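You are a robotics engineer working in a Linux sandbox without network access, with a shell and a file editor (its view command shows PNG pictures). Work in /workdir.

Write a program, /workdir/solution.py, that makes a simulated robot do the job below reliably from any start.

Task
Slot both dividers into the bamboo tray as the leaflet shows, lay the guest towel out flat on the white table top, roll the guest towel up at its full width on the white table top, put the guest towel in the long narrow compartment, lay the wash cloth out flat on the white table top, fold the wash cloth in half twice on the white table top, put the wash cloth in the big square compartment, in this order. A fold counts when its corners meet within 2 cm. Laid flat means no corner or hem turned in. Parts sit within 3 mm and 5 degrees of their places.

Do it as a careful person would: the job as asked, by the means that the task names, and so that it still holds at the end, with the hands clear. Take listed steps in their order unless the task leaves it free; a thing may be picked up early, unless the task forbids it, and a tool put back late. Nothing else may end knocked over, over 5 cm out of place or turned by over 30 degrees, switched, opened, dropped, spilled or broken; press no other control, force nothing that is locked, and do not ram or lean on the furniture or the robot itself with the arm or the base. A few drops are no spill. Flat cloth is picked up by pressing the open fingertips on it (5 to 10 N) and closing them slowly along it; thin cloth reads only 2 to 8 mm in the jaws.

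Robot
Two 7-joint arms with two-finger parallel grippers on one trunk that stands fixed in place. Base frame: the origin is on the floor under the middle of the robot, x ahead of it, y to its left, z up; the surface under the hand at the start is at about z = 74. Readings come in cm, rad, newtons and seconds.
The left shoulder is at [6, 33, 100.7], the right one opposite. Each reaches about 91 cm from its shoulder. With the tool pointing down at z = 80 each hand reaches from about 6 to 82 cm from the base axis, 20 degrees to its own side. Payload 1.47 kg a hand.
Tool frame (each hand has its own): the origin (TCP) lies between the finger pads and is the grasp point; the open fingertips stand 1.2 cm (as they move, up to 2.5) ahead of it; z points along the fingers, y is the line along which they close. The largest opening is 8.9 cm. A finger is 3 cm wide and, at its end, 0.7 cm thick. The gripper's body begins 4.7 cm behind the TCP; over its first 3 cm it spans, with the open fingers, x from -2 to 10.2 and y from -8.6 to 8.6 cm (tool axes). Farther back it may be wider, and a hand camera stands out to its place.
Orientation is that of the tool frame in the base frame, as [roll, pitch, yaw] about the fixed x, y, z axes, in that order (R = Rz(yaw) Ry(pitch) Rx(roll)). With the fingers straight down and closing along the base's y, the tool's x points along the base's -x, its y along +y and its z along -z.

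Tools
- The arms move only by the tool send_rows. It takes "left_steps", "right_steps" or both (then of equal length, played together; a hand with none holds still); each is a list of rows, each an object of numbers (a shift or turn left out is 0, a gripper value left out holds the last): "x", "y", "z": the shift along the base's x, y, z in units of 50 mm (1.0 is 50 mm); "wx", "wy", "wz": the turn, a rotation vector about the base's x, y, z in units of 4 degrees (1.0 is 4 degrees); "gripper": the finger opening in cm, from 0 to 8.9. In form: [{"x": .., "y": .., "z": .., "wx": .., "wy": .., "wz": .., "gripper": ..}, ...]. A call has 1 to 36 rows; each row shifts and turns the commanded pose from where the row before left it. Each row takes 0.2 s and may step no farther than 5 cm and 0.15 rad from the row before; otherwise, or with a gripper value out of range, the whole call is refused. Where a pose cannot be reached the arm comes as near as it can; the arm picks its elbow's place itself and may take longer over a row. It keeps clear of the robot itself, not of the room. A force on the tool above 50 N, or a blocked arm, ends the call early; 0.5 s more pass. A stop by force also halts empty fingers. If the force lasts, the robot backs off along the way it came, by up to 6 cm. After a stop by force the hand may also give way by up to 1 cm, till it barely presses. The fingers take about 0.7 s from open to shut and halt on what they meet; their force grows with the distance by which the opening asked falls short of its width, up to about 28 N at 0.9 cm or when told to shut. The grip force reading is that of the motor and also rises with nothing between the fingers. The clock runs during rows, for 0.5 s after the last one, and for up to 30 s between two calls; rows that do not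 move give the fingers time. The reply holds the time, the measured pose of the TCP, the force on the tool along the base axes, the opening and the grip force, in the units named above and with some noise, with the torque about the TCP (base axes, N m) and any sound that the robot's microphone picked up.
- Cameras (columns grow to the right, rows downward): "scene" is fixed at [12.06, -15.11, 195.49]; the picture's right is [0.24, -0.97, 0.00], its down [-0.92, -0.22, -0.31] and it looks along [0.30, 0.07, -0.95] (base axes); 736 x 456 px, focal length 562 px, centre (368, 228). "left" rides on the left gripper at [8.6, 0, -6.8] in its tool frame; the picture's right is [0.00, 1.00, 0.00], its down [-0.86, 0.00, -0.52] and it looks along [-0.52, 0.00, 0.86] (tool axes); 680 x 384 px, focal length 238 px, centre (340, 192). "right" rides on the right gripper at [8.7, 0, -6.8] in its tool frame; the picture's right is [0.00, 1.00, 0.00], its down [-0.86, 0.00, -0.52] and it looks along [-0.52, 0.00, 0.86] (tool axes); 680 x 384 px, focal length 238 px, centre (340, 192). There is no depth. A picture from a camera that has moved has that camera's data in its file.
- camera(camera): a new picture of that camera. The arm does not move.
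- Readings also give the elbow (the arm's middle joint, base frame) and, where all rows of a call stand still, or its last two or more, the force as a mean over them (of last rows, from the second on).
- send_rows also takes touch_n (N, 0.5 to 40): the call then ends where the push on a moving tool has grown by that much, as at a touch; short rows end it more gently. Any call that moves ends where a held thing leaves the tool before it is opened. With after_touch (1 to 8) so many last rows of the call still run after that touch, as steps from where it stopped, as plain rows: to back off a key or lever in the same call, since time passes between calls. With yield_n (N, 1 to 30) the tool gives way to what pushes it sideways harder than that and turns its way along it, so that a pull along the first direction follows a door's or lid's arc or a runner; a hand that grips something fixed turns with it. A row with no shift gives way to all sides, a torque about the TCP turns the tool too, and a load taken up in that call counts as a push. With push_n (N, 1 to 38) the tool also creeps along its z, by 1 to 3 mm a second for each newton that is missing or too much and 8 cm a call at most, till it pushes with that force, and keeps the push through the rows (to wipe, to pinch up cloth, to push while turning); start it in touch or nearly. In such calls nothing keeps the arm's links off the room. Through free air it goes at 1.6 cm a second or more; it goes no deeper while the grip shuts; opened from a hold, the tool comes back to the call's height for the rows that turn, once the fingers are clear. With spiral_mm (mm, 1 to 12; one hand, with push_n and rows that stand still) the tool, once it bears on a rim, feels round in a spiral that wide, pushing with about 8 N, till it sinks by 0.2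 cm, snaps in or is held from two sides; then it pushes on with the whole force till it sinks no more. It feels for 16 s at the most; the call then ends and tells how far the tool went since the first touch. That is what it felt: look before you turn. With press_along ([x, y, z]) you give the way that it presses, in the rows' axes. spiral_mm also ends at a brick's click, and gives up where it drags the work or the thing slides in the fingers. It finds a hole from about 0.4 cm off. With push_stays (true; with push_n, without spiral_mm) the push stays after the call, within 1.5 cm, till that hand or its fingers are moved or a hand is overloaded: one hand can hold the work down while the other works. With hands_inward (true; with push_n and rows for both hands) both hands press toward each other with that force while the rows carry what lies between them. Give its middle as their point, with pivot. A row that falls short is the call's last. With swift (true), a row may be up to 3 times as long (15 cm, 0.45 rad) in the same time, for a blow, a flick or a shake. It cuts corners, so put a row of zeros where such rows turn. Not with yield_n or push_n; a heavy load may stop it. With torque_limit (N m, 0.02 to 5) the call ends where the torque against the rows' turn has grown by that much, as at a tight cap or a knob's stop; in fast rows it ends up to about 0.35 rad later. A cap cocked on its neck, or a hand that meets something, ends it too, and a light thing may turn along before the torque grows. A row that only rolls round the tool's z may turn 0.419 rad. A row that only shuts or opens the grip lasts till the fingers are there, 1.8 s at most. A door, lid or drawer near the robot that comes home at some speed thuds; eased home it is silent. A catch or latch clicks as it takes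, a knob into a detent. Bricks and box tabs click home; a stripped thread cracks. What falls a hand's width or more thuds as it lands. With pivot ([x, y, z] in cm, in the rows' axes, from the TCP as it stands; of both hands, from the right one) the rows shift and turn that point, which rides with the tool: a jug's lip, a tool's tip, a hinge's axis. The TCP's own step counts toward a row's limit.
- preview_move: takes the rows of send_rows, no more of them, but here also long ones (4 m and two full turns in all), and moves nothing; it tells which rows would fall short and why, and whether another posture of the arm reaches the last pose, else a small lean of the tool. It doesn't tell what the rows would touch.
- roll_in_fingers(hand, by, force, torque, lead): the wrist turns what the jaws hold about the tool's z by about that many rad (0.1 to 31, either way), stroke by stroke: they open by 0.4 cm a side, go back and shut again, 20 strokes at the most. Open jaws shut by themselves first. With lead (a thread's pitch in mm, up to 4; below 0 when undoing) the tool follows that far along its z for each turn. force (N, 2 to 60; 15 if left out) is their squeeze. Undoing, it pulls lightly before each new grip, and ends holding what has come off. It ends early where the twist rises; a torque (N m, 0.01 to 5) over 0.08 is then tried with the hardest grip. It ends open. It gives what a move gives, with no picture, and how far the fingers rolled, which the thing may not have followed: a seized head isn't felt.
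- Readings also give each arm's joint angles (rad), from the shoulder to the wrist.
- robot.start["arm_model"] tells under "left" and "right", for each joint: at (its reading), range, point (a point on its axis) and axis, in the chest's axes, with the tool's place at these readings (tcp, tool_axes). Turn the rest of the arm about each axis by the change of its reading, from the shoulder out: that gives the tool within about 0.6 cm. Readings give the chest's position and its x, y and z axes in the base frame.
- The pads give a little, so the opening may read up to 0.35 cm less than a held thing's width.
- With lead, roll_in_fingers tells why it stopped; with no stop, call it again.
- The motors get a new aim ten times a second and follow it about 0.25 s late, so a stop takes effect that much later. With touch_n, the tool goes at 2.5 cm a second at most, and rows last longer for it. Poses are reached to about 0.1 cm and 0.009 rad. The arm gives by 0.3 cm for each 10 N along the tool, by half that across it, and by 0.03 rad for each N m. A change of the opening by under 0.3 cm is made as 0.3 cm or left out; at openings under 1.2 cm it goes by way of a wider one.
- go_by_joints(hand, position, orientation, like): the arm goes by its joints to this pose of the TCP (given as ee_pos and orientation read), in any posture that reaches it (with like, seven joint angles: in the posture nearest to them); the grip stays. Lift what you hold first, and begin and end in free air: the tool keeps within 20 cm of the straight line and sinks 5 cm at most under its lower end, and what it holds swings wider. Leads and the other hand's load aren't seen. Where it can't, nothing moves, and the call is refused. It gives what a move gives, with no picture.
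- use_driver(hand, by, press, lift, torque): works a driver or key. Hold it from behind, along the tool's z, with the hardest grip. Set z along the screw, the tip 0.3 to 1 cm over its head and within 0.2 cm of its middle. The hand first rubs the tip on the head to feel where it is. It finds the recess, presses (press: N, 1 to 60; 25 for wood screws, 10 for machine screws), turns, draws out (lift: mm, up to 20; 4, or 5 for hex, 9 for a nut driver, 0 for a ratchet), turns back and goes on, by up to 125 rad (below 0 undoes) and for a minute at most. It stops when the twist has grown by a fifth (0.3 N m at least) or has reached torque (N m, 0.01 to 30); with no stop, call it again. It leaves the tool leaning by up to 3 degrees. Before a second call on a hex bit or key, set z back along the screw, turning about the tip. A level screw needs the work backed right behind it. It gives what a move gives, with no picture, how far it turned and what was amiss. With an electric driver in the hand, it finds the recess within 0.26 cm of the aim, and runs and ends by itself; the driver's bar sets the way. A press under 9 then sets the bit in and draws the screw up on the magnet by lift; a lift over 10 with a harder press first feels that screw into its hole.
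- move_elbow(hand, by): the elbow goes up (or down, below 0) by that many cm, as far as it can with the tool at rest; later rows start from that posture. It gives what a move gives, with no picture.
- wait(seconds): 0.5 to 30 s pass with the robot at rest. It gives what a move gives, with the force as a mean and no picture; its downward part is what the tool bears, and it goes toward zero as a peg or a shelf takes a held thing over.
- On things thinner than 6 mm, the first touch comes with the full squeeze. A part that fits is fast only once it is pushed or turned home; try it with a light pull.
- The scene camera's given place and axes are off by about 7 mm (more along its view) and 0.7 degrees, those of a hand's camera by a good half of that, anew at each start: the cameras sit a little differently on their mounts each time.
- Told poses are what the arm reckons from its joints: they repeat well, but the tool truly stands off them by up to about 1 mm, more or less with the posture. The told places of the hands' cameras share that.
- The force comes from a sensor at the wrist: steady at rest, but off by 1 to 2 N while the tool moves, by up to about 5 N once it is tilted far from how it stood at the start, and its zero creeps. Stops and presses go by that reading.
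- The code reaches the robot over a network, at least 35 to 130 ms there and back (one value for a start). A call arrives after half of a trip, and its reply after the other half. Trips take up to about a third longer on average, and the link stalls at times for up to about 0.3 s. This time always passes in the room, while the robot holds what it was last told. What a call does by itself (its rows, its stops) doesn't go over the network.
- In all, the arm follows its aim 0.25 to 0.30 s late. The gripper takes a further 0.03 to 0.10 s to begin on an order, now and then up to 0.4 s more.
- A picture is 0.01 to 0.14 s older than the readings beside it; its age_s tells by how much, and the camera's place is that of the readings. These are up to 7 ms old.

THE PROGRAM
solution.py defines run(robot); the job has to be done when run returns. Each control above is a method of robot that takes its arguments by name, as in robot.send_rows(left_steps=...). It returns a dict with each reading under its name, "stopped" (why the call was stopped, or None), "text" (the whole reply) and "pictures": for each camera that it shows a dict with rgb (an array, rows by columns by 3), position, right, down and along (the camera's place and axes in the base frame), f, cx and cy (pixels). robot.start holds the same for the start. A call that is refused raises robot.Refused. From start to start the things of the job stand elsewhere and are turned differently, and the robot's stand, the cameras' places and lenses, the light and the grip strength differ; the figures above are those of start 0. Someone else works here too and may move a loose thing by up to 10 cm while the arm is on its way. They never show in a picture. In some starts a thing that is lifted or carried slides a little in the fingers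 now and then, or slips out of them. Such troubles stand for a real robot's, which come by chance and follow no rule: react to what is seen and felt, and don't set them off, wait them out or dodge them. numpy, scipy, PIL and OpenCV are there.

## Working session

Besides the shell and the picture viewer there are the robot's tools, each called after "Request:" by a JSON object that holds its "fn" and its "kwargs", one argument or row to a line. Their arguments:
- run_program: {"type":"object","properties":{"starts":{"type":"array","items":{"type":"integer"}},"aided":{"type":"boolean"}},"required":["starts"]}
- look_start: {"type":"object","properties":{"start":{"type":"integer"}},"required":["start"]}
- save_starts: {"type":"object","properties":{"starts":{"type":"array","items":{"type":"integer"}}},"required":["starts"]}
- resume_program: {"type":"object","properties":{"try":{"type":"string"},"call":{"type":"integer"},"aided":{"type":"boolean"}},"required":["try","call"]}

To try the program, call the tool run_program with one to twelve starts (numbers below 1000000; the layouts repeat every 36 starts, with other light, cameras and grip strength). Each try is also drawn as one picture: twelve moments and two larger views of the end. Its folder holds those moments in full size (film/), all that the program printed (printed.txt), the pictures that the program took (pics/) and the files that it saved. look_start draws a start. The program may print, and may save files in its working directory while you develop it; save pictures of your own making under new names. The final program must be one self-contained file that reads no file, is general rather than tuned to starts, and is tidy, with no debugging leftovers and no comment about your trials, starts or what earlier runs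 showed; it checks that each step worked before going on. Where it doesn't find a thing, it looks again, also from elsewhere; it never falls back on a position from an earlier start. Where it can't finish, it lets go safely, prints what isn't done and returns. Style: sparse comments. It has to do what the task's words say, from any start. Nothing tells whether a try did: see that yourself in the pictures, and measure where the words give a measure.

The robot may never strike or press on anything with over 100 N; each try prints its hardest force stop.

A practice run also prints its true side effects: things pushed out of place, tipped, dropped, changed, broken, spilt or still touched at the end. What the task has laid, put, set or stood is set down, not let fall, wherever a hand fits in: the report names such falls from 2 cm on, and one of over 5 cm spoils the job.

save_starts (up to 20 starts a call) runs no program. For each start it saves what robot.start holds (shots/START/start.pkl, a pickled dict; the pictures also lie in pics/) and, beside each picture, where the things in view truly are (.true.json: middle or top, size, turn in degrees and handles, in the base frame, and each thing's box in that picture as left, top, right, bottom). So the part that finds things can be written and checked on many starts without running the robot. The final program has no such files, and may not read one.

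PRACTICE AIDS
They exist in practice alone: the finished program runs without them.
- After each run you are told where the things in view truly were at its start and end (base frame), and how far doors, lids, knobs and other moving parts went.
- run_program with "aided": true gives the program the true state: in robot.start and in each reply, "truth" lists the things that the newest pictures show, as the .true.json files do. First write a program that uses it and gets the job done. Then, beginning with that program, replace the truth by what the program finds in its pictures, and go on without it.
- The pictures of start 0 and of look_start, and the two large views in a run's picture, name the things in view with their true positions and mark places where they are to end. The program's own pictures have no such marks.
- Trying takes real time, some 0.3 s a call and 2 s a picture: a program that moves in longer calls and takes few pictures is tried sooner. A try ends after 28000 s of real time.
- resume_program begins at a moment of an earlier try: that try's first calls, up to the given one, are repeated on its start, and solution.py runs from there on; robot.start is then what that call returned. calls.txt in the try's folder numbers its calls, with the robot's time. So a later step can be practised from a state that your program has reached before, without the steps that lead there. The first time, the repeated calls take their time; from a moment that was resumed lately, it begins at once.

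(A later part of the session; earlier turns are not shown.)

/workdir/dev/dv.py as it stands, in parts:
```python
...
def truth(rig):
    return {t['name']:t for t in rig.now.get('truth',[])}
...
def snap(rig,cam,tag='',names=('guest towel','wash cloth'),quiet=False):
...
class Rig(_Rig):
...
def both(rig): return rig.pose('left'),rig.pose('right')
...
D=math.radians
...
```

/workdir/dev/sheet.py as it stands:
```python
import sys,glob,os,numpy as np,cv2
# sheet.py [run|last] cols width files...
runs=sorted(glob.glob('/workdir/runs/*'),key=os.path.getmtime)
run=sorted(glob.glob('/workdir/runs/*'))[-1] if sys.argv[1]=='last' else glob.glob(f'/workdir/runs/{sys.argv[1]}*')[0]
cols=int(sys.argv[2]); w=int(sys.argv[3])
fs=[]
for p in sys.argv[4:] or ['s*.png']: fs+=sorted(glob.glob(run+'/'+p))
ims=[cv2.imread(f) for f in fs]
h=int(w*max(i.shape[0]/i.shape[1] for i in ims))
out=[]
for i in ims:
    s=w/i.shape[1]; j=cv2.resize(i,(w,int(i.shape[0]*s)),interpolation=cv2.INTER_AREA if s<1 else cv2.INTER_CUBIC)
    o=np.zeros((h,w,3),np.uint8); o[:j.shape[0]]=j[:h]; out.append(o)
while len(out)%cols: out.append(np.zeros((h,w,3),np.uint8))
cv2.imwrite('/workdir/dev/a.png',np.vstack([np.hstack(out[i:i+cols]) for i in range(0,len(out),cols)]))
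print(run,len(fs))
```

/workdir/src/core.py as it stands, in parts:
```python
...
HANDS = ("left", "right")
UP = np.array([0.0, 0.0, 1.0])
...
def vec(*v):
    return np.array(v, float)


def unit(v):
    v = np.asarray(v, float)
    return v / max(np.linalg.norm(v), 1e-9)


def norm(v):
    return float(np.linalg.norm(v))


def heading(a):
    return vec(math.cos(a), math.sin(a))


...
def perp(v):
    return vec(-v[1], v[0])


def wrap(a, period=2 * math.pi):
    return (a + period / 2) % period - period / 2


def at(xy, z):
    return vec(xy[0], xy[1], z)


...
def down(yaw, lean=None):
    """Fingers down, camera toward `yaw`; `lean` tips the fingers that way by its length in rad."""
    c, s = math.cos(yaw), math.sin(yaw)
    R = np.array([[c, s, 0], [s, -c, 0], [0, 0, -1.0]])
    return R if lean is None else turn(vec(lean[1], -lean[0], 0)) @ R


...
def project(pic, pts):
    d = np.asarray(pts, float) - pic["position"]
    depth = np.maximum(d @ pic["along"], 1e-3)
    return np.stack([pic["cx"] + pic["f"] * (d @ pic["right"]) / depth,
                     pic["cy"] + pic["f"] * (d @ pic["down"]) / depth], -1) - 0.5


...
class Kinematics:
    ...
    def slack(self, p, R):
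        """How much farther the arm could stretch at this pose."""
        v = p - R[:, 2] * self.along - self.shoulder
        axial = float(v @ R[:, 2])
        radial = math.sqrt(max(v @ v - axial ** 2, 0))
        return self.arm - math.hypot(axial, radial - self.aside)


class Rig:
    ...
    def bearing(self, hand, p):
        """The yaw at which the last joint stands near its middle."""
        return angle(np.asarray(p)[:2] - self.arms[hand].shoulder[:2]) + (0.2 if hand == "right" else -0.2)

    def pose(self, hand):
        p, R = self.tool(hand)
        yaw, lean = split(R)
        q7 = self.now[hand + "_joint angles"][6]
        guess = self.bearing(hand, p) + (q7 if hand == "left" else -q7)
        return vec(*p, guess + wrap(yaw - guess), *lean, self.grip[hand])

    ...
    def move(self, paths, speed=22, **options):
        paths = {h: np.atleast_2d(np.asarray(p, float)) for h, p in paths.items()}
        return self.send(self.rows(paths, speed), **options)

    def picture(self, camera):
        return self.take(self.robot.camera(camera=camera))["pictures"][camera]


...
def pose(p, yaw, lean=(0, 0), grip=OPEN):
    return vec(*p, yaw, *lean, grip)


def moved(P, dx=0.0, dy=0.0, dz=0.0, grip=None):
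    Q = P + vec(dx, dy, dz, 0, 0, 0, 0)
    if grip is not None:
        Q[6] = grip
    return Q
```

View /workdir/dev/a.png

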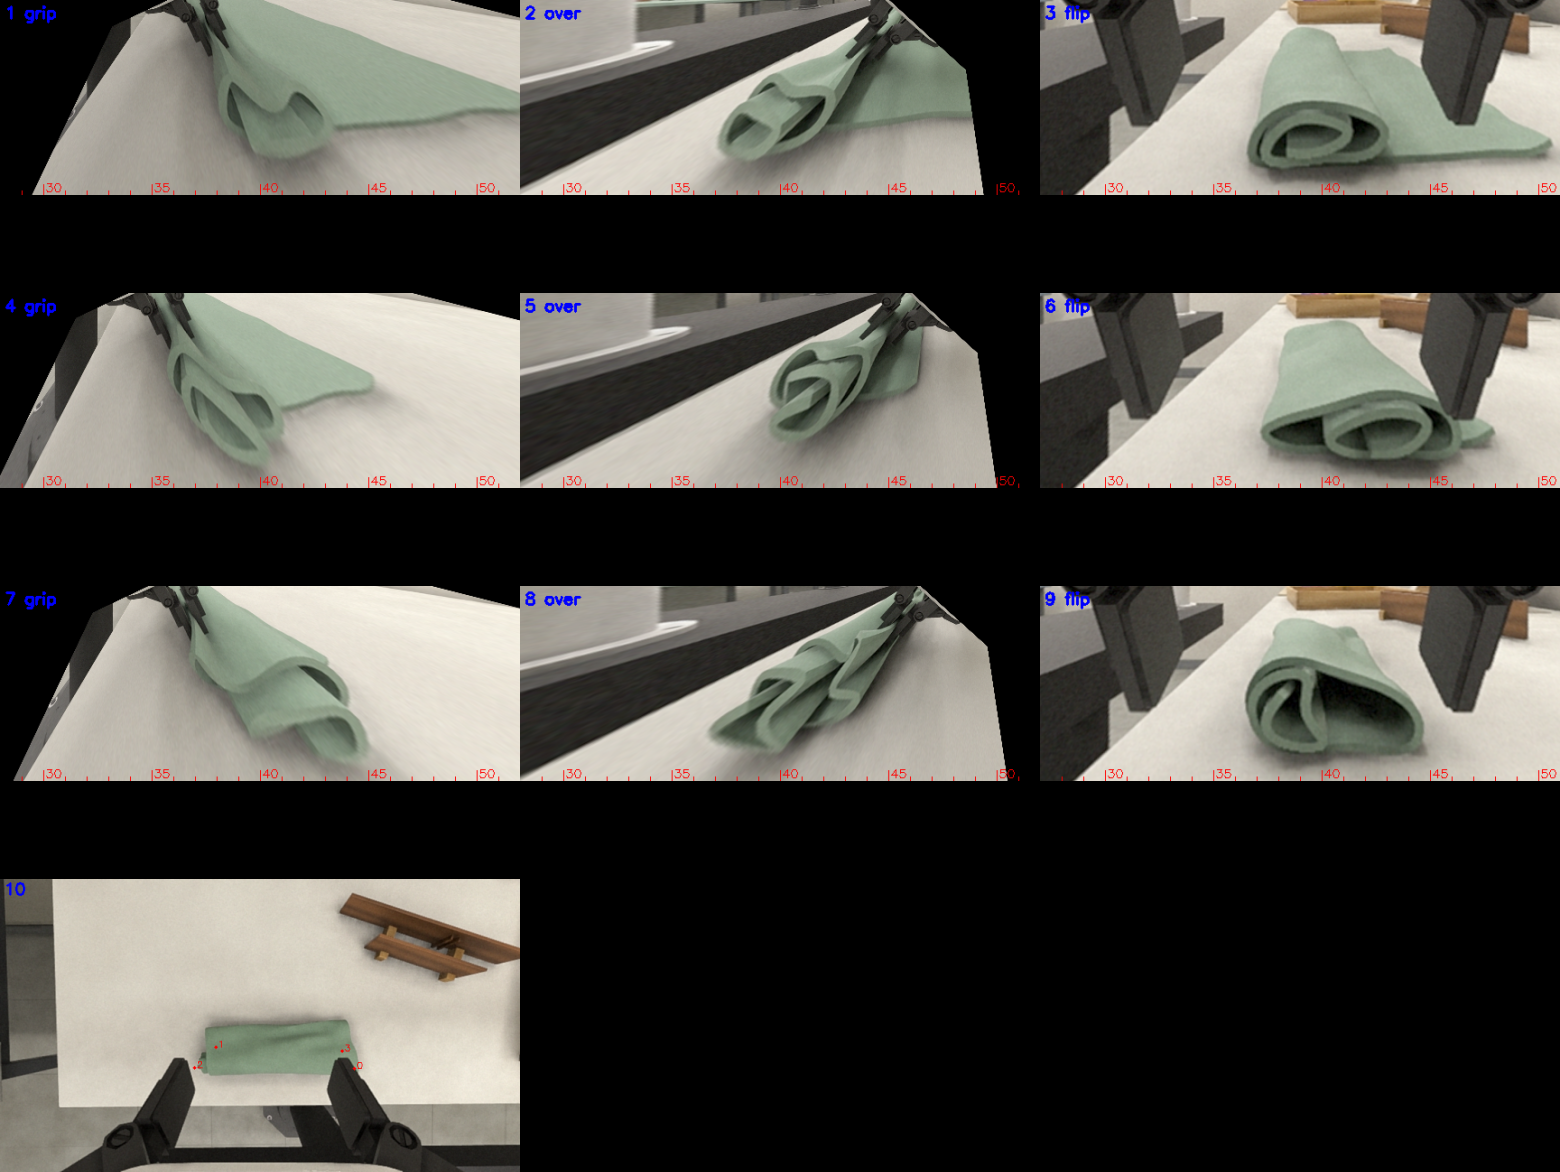

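```bash
cd /workdir; cat > /tmp/a.py <<'E'
import json,glob,numpy as np,math
for s in range(36):
    T={}
    for f in glob.glob(f'shots/{s}/pics/*.true.json'):
        for t in json.load(open(f))['things']: T[t['name']]=t
    g=lambda n,k='centre':np.array(T[n][k][:2]) if n in T else np.full(2,np.nan)
    a=math.radians(T['bamboo tray']['yaw']);R=np.array([[math.cos(a),math.sin(a)],[-math.sin(a),math.cos(a)]])
    c=g('bamboo tray'); tb=g('white table top','top')
    y=lambda n:T[n]['yaw'] if n in T else None
    print(s,'tb',tb,'tray',c,y('bamboo tray'),(R@(g('long narrow compartment','top')-c)).round(1),(R@(g('big square compartment','top')-c)).round(1),'L',g('long divider'),y('long divider'),'S',g('short divider'),y('short divider'),'leaf',g('leaflet'),y('leaflet'))
E
python3 /tmp/a.py | sed 's/  */ /g'
cat > solution.py <<'E'
import sys; sys.path.insert(0,'/workdir/dev')
from dv import *
def cam_pose(rig,h,eye,yaw,tilt=0.0):
    lean=heading(yaw)*(0.54+tilt); R=down(yaw,lean)
    return pose(eye-R@vec(8.65,0,-6.8),yaw,lean)
def run(robot):
    rig=Rig(robot); T=truth(rig)
    t=T['bamboo tray']; c=vec(*t['centre']); a=D(t['yaw'])
    rig.move({'right':cam_pose(rig,'right',at(c,108),0),'left':pose((35,45,105),-.3)})
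    snap(rig,'right',names=('x',))
    for p,yaw in (((-5,12),a+math.pi/2),((11,3.8),a)):
        q=c[:2]+heading(a)*p[0]+perp(heading(a))*p[1]
        yaw=wrap(yaw+math.pi)
        rig.move({'right':pose(at(q,84),yaw)}); snap(rig,'right',names=('x',)); rig.move({'right':pose(at(q,95),yaw)})
    t=T['long divider']; c=vec(*t['centre']); a=D(t['yaw'])
    rig.move({'right':cam_pose(rig,'right',at(c,102),a+math.pi/2)}); snap(rig,'right',names=('x',))
    rig.move({'right':cam_pose(rig,'right',at(c[:2]-heading(a+math.pi/2)*12,93),a+math.pi/2,.5)}); snap(rig,'right',names=('x',))
    rig.move({'right':[pose(at(c,92),a,grip=4),pose(at(c,83),a,grip=4)]}); snap(rig,'right',names=('x',))
E
```

```text
0 tb [64. -5.] tray [ 51. -46.8] 173.0 [-10.1 -0.1] [ 5. -6.5] L [62. -7.1] -108.0 S [57.7 -5.6] -108.0 leaf [ 84.8 -44.9] -91.0
1 tb [ 74. -15.] tray [ 58.3 -48.7] -2.0 [-10. -0.] [ 5.1 -6.5] L [71.5 -9.7] -68.0 S [ 67.3 -11.4] -68.0 leaf [nan nan] None
2 tb [ 64. -15.] tray [ 51.9 -58.6] -5.0 [-10.1 -0.1] [ 5.1 -6.5] L [ 60.6 -15. ] -101.0 S [ 56.1 -14.1] -101.0 leaf [nan nan] None
3 tb [69. -5.] tray [ 53.1 -46.8] 176.0 [-10. 0.] [ 5.1 -6.5] L [77.8 -7.2] -72.0 S [73.5 -8.6] -72.0 leaf [ 90.3 -47.1] -94.0
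4 tb [ 69. -15.] tray [ 54.8 -59. ] -75.0 [-10. -0.] [ 5.1 -6.4] L [ 67. -10.5] -80.0 S [ 62.4 -11.3] -80.0 leaf [nan nan] None
5 tb [ 59. -10.] tray [ 44.3 -43.4] 87.0 [-10. -0.1] [ 5.1 -6.4] L [60.7 -8.3] -98.0 S [56.2 -7.7] -98.0 leaf [nan nan] None
6 tb [ 69. -10.] tray [ 54.4 -48.4] -177.0 [-10.1 0. ] [ 5.1 -6.5] L [69.9 -9.3] -68.0 S [ 65.7 -11. ] -68.0 leaf [nan nan] None
7 tb [ 69. -15.] tray [ 53.9 -57.3] 7.0 [-10.1 -0.1] [ 5. -6.5] L [ 76.7 -18.9] -79.0 S [ 72.2 -19.8] -79.0 leaf [nan nan] None
8 tb [64. -5.] tray [ 48.1 -42.7] 4.0 [-10. -0.] [ 5.1 -6.5] L [59.6 -4.1] -115.0 S [55.5 -2.2] -115.0 leaf [nan nan] None
9 tb [ 74. -10.] tray [ 58.7 -56.5] -92.0 [-10. -0.] [ 5.1 -6.5] L [ 73.7 -20.2] -103.0 S [ 69.2 -19.2] -103.0 leaf [nan nan] None
10 tb [64. -5.] tray [ 53.6 -49.6] -93.0 [-10. -0.] [ 5. -6.5] L [ 66.8 -11.7] -85.0 S [ 62.2 -12.1] -85.0 leaf [nan nan] None
11 tb [74. -5.] tray [ 61.2 -52.5] 94.0 [-10.1 0. ] [ 5. -6.6] L [ 70.1 -10.4] -79.0 S [ 65.6 -11.3] -79.0 leaf [nan nan] None
12 tb [64. -5.] tray [ 50. -46.8] 5.0 [-10. 0.1] [ 4.9 -6.6] L [61.3 -9.8] -74.0 S [ 56.9 -11.1] -74.0 leaf [nan nan] None
13 tb [ 59. -15.] tray [ 44.6 -59.5] 160.0 [-10. 0.1] [ 5. -6.5] L [ 55.1 -18.5] -93.0 S [ 50.5 -18.3] -93.0 leaf [nan nan] None
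14 tb [ 59. -10.] tray [ 46.4 -46.8] -172.0 [-10.1 0. ] [ 5. -6.5] L [ 66.9 -12. ] -91.0 S [ 62.3 -11.9] -91.0 leaf [ 78.7 -50.9] -92.0
15 tb [64. 5.] tray [ 49.8 -34.6] -9.0 [-10. -0.1] [ 5.1 -6.5] L [75.4 -0.2] -80.0 S [70.9 -0.9] -80.0 leaf [nan nan] None
16 tb [ 59. -15.] tray [ 42.2 -54.4] 0.0 [-10. 0.] [ 5.1 -6.5] L [ 54.1 -16.9] -101.0 S [ 49.6 -16. ] -101.0 leaf [nan nan] None
17 tb [59. 0.] tray [ 45.7 -37.9] -6.0 [-10.1 0. ] [ 5.1 -6.5] L [79.9 -5. ] 83.0 S [57.4 -3.4] -76.0 leaf [nan nan] None
18 tb [74. -5.] tray [ 61.1 -45.3] -6.0 [-10.1 0. ] [ 5. -6.5] L [73.3 -8.7] -76.0 S [68.8 -9.8] -76.0 leaf [nan nan] None
19 tb [ 59. -15.] tray [ 45.9 -53. ] -4.0 [-10.1 -0. ] [ 5. -6.6] L [ 67.1 -22. ] -97.0 S [ 62.6 -21.4] -97.0 leaf [nan nan] None
20 tb [ 59. -10.] tray [ 46.5 -47.4] -90.0 [-10.1 0. ] [ 5. -6.6] L [59.9 -8.9] -100.0 S [55.3 -8.1] -100.0 leaf [nan nan] None
21 tb [ 59. -10.] tray [ 46.9 -47.9] 91.0 [-10.1 -0. ] [ 5. -6.6] L [59.3 -9.1] -108.0 S [54.9 -7.7] -108.0 leaf [nan nan] None
22 tb [ 64. -15.] tray [ 51.4 -50.9] 3.0 [-10.1 0. ] [ 5.1 -6.5] L [ 77.6 -14.1] 86.0 S [ 61.6 -17.9] -112.0 leaf [nan nan] None
23 tb [64. 0.] tray [ 52.6 -50.1] -82.0 [-10.1 0. ] [ 5. -6.6] L [60.9 -4.1] -77.0 S [56.4 -5.1] -77.0 leaf [nan nan] None
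24 tb [59. -5.] tray [ 46.3 -50. ] -103.0 [-10. -0.1] [ 5.1 -6.4] L [66.2 -5.7] -80.0 S [61.6 -6.5] -80.0 leaf [nan nan] None
25 tb [ 64. -10.] tray [ 52.4 -50.3] 7.0 [-10.1 0.1] [ 5. -6.6] L [ 65.4 -14.2] -67.0 S [ 61.1 -16. ] -67.0 leaf [nan nan] None
26 tb [69. 0.] tray [ 58.8 -41.8] -6.0 [-10. -0.1] [ 5.1 -6.5] L [85.6 0.7] -80.0 S [68. 0.3] -114.0 leaf [nan nan] None
27 tb [64. -5.] tray [ 51.4 -38.9] -87.0 [-10. 0.] [ 5.1 -6.5] L [68.3 -4.5] -93.0 S [63.7 -4.2] -93.0 leaf [nan nan] None
28 tb [ 69. -20.] tray [ 59.2 -64.4] -89.0 [-10. -0.] [ 5.1 -6.5] L [ 68.7 -29.4] -93.0 S [ 64.1 -29.1] -93.0 leaf [nan nan] None
29 tb [ 69. -15.] tray [ 52.9 -54.7] -10.0 [-10.1 0.2] [ 5. -6.5] L [ 64.9 -14.6] -72.0 S [ 60.5 -16. ] -72.0 leaf [nan nan] None
30 tb [64. -5.] tray [ 48.7 -39. ] -3.0 [nan nan] [ 5. -6.5] L [60.9 0.1] -73.0 S [56.5 -1.2] -73.0 leaf [ 84.3 -45.2] -87.0
31 tb [ 69. -10.] tray [ 57.5 -51.4] 0.0 [-10. 0.] [ 5. -6.6] L [ 70.6 -12.8] -75.0 S [ 66.1 -14. ] -75.0 leaf [nan nan] None
32 tb [64. -5.] tray [ 51.5 -42.6] -173.0 [-10.1 0. ] [ 5. -6.6] L [67.6 -5.9] -82.0 S [63.1 -6.6] -82.0 leaf [nan nan] None
33 tb [59. -5.] tray [ 42.6 -19.8] -177.0 [-10.1 -0.1] [ 5.1 -6.5] L [ 67.1 -11. ] -90.0 S [ 62.5 -11. ] -90.0 leaf [nan nan] None
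34 tb [ 64. -10.] tray [ 51. -55.] -178.0 [-10.1 -0. ] [ 5. -6.5] L [ 73.8 -11.7] -67.0 S [ 69.5 -13.5] -67.0 leaf [nan nan] None
35 tb [64. -5.] tray [ 52. -42.6] -4.0 [-10. 0.] [ 5.1 -6.5] L [61.3 -4. ] -81.0 S [56.7 -4.7] -81.0 leaf [nan nan] None
```

Request:
{"fn": "run_program", "kwargs": {
  "starts": [0],
  "aided": true
}}

```text
start 0: the program ran to its end; ended at 26 s after 14 calls; force stops 0; side effects: none; picture: runs/021_start0/film.png
truly, at the start (base frame, cm): bamboo tray middle [51.0, -46.8, 76.2], turned 173.0 degrees; long divider middle [62.0, -7.1, 76.9], turned -108.0 degrees; short divider middle [57.7, -5.6, 76.9], turned -108.0 degrees; guest towel middle [42.9, 31.3, 76.1], its own corners [[31.7, 27.8, 74.5], [45.3, 20.8, 76.9], [54.7, 21.0, 74.8], [34.2, 34.5, 78.6]], 29% lying open; white table top top [64.0, -5.0, 74.0], turned -90.0 degrees; long narrow compartment top [61.0, -47.9, 74.6], turned 173.0 degrees; wash cloth middle [69.7, 21.9, 76.0], its own corners [[74.3, 9.0, 74.3], [72.3, 23.0, 74.3], [72.8, 32.5, 74.3], [59.4, 19.0, 74.8]], 32% lying open; big square compartment top [46.8, -39.7, 74.6], turned 173.0 degrees; divider rack middle [59.8, -7.1, 74.9], turned -108.0 degrees; leaflet middle [84.8, -44.9, 87.3], turned -91.0 degrees
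truly, at the end (base frame, cm): bamboo tray middle [51.0, -46.8, 76.2], turned 173.0 degrees; long divider middle [62.0, -7.1, 76.9], turned -108.0 degrees; short divider middle [57.7, -5.6, 76.9], turned -108.0 degrees; guest towel middle [42.9, 31.3, 76.1], its own corners [[31.7, 27.8, 74.5], [45.3, 20.8, 76.9], [54.7, 21.0, 74.8], [34.2, 34.5, 78.6]], 29% lying open; white table top top [64.0, -5.0, 74.0], turned -90.0 degrees; long narrow compartment top [61.0, -47.9, 74.6], turned 173.0 degrees; wash cloth middle [69.7, 21.9, 76.0], its own corners [[74.3, 9.0, 74.3], [72.3, 23.0, 74.3], [72.8, 32.5, 74.3], [59.4, 19.0, 74.8]], 32% lying open; big square compartment top [46.8, -39.7, 74.6], turned 173.0 degrees; divider rack middle [59.8, -7.1, 74.9], turned -108.0 degrees; leaflet middle [84.8, -44.9, 87.3], turned -91.0 degrees
```

```bash
cd /workdir; python3 dev/sheet.py last 2 900
```

```text
/workdir/runs/021_start0 6
```

View /workdir/dev/a.png

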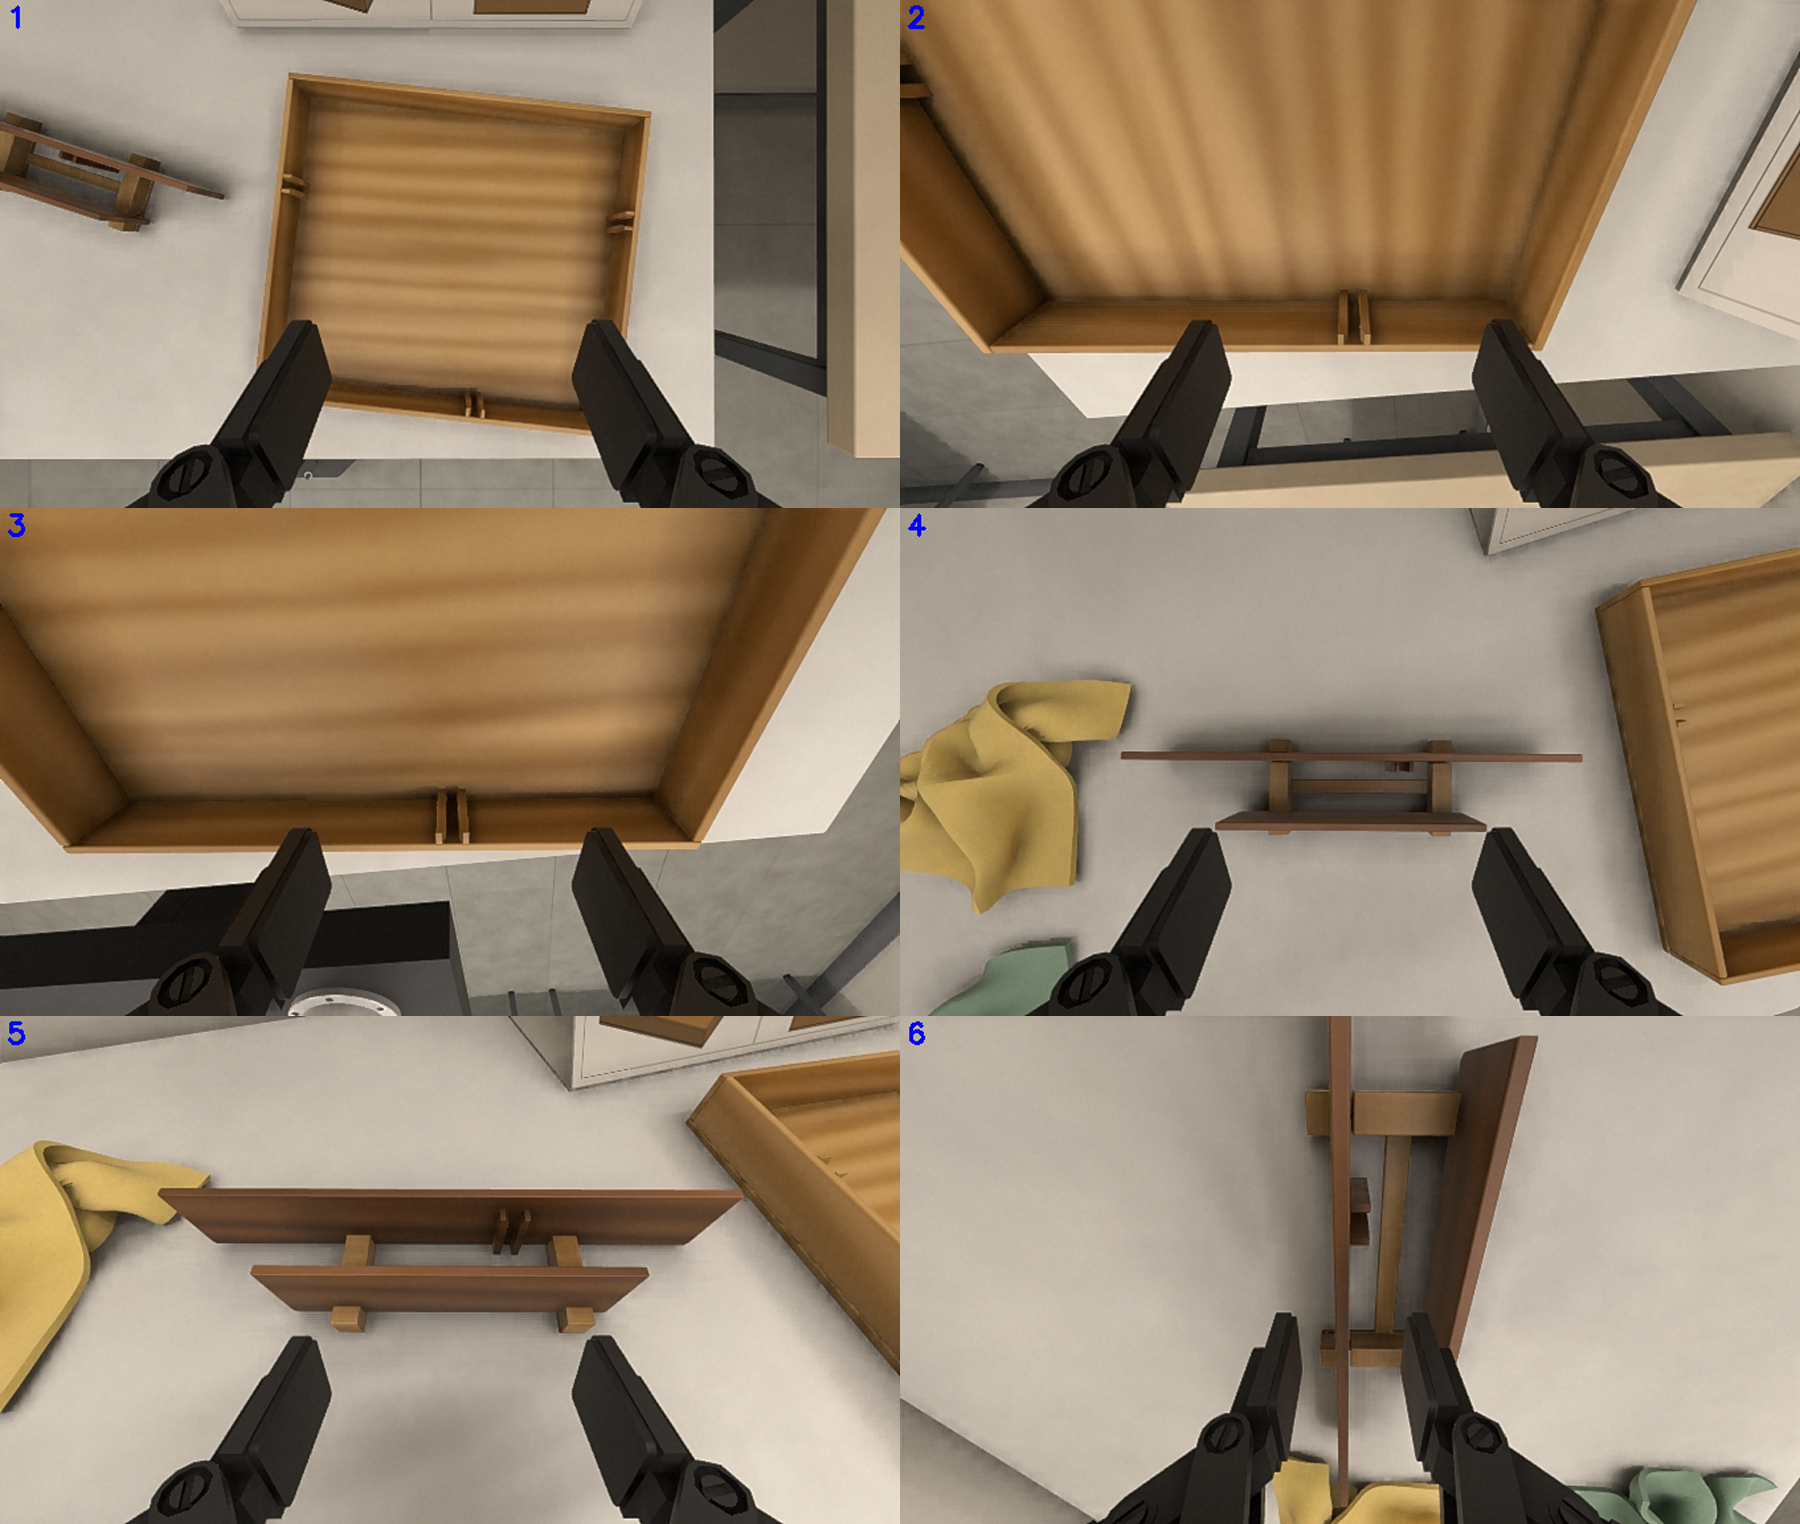

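```bash
cd /workdir; cat > /tmp/a.py <<'E'
import sys; sys.path.insert(0,'/workdir/dev')
from dv import *
L=lambda n:pickle.load(open(f'/workdir/runs/021_start0/s{n:02d}.pkl','rb'))['pic']
def patch(pic,o,u,v,w,h,s=80):
    a=(np.arange(int(w*s))+.5)/s-w/2; b=h/2-(np.arange(int(h*s))+.5)/s
    P=o+a[None,:,None]*u+b[:,None,None]*v
    uv=project(pic,P).astype(np.float32)
    im=cv2.remap(pic['rgb'],uv[...,0],uv[...,1],cv2.INTER_CUBIC); im=(255*(im/255.)**.7).astype(np.uint8)
    for k in np.arange(0,w,.5): cv2.line(im,(int(k*s),0),(int(k*s),8),(255,0,0),1)
    for k in np.arange(0,h,.5): cv2.line(im,(0,int(k*s)),(8,int(k*s)),(255,0,0),1)
    return im
a=D(173); ex=at(heading(a),0); ey=at(perp(heading(a)),0); c=vec(51,-46.8,0)
ims=[patch(L(3),c+ex*14.5+ey*3.8+UP*78.5,ey,-ex,5,6),patch(L(2),c-ex*5.05+ey*16.2+UP*78.5,-ex,-ey,5,6)]
a=D(-108); ex=at(heading(a),0); ey=at(perp(heading(a)),0); c=vec(62,-7.1,0)
ims+=[patch(L(4),c+ex*3.8+UP*78.5,ex,ey,5,6),patch(L(5),c+ex*3.8-ey*.4+UP*76.9,ex,UP,5,6)]
Image.fromarray(np.hstack(ims)).save('/workdir/dev/a.png')
E
python3 /tmp/a.py
```

```text
(no output)
```

View /workdir/dev/a.png

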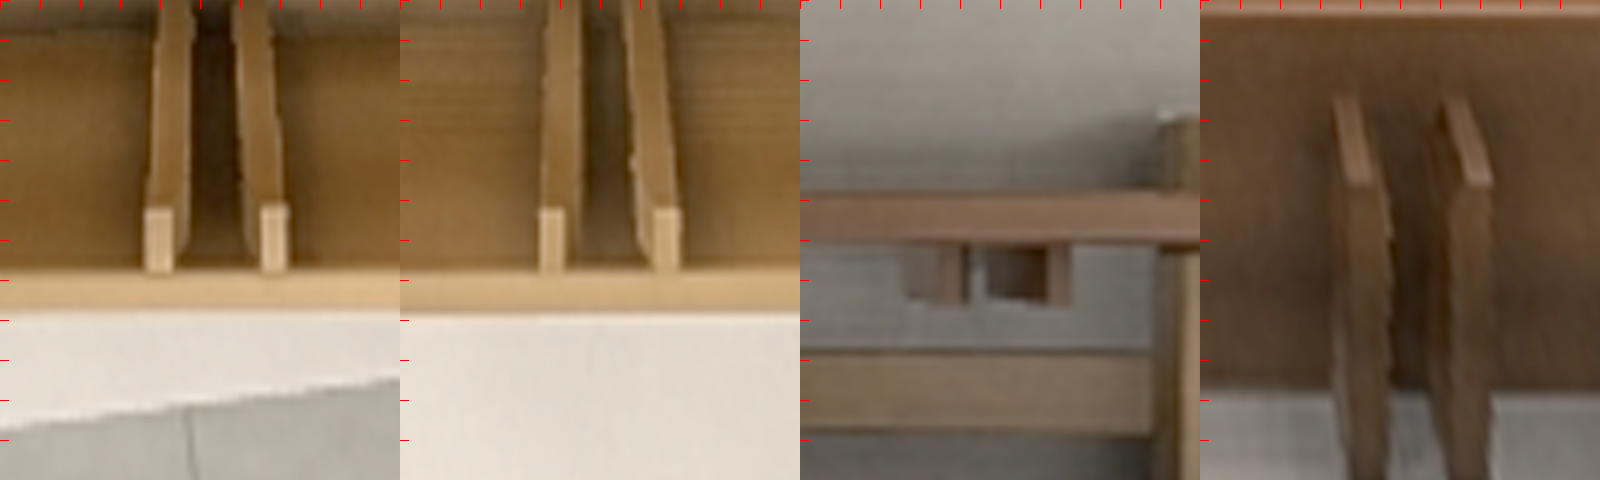

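```bash
cd /workdir; ls runs/021_start0/pics | head; cat runs/021_start0/pics/*right.json | head -c 700; echo; cat runs/021_start0/calls.txt | head -5 | cut -c1-200
python3 - <<'E'
import pickle,sys
sys.path.insert(0,'src')
from core import *
s=pickle.load(open('shots/0/start.pkl','rb'))
for h in HANDS:
    k=Kinematics(s['arm_model'][h],np.array(s['chest position'])); print(k.low,k.high,k.arm,k.along,k.aside,k.shoulder, norm(k.points[3]-k.shoulder), norm(k.points[5]-k.points[3]))
print([ (i,pickle.load(open(f'shots/{i}/start.pkl','rb'))['left_ee_pos'],pickle.load(open(f'shots/{i}/start.pkl','rb'))['right_ee_pos']) for i in range(0,36,3)])
E
cat > solution.py <<'E'
import sys; sys.path.insert(0,'/workdir/dev')
from dv import *
def cam_pose(eye,yaw,tilt=0.0):
    lean=heading(yaw)*(0.54+tilt); R=down(yaw,lean)
    return pose(eye-R@vec(8.65,0,-6.8),yaw,lean)
def pull(rig,h,P):
    P=P.copy()
    while rig.arms[h].slack(P[:3],down(P[3],P[4:6]))<1.5: P[:2]+=unit(rig.arms[h].shoulder[:2]-P[:2])*.5
    return P
def run(robot):
    rig=Rig(robot); T=truth(rig)
    L,R=both(rig)
    rig.move({'left':[pose((38,28,110),L[3]),cam_pose(vec(42,28,125),0,.2)],'right':[pose((38,-32,110),R[3]),cam_pose(vec(42,-32,125),0,.2)]})
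    rig.picture('left'); T.update(truth(rig)); rig.picture('right'); T.update(truth(rig))
    t=T['bamboo tray']; c=vec(*t['centre']); b=rig.bearing('right',c)
    for dy,z in ((-2.1,106),(0,100),(2.1,106),(1.0,92)):
        rig.move({'right':pull(rig,'right',pose(at(c[:2]+heading(b+dy)*5.5,z),b+dy))}); rig.picture('right')
    t=T['long divider']; c=vec(*t['centre']); a=wrap(D(t['yaw'])+math.pi/2,math.pi)
    rig.move({'right':[moved(rig.pose('right'),dz=12),pull(rig,'right',cam_pose(at(c[:2]-heading(a)*2,106),a))]}); rig.picture('right')
    rig.move({'right':pull(rig,'right',cam_pose(at(c[:2]-heading(a)*14,98),a,.45))}); rig.picture('right')
E
```

```text
000_left.json
000_left.png
000_right.json
000_right.png
000_scene.json
000_scene.png
003_right.json
003_right.png
005_right.json
005_right.png
{"position": [38.97, -28.89, 106.61], "right": [0.0015, 1.0, -0.0005], "down": [0.8555, -0.001, 0.5178], "along": [0.5178, -0.0012, -0.8555], "f": 238.4, "cx": 340.0, "cy": 192.0, "age_s": 0.029}{"position": [51.09, -46.87, 108.01], "right": [-0.0043, -1.0, -0.0041], "down": [-1.0, 0.0043, 0.0031], "along": [-0.0031, 0.0041, -1.0], "f": 238.4, "cx": 340.0, "cy": 192.0, "age_s": 0.02}{"position": [55.38, -50.81, 90.7], "right": [0.9933, -0.1157, 0.0026], "down": [-0.1005, -0.8509, 0.5158], "along": [-0.0575, -0.5126, -0.8568], "f": 238.4, "cx": 340.0, "cy": 192.0, "age_s": 0.02}{"position": [48.12, -50.33, 90.71], "right": [-0.1221, -0.9926, 0.0018], "down": [-0.8505, 0.1055, 0.5153], "along"
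1 5.8 s send_rows
2 5.9 s camera
3 9.5 s send_rows
4 9.7 s camera
5 11.1 s send_rows
[-3.05433 -2.02458 -3.05433 -0.05236 -3.05433 -1.65806 -3.05433] [3.05433 2.05949 3.05433 3.15905 3.05433 3.10669 3.05433] 64.88119689129785 24.678561447894694 7.596525841625633 [  6.    33.   100.69] 29.76973295143912 35.11146393985873
[-3.05433 -2.02458 -3.05433 -0.05236 -3.05433 -1.65806 -3.05433] [3.05433 2.05949 3.05433 3.15905 3.05433 3.10669 3.05433] 64.87930287056291 24.684092394072795 7.599900175717956 [  6.   -33.   100.69] 29.768590829933487 35.11071204062942
[(0, [37.5, 11.38, 107.03], [47.7, -28.83, 99.9]), (3, [35.65, 16.15, 109.13], [60.0, -27.76, 99.66]), (6, [37.52, 11.23, 107.57], [46.51, -31.99, 103.75]), (9, [43.98, 14.42, 101.22], [43.55, -29.3, 99.66]), (12, [42.56, 18.17, 106.69], [39.55, -24.0, 106.95]), (15, [57.99, 27.76, 100.16], [37.89, -10.23, 108.12]), (18, [43.49, 15.76, 106.92], [43.82, -22.82, 99.53]), (21, [44.45, 12.73, 104.4], [40.9, -21.72, 103.32]), (24, [44.1, 14.17, 106.61], [40.43, -22.55, 104.54]), (27, [43.0, 17.16, 103.41], [41.44, -20.58, 103.09]), (30, [44.1, 13.8, 103.72], [54.86, -25.65, 98.77]), (33, [42.94, 17.26, 107.22], [43.39, -16.27, 107.37])]
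```

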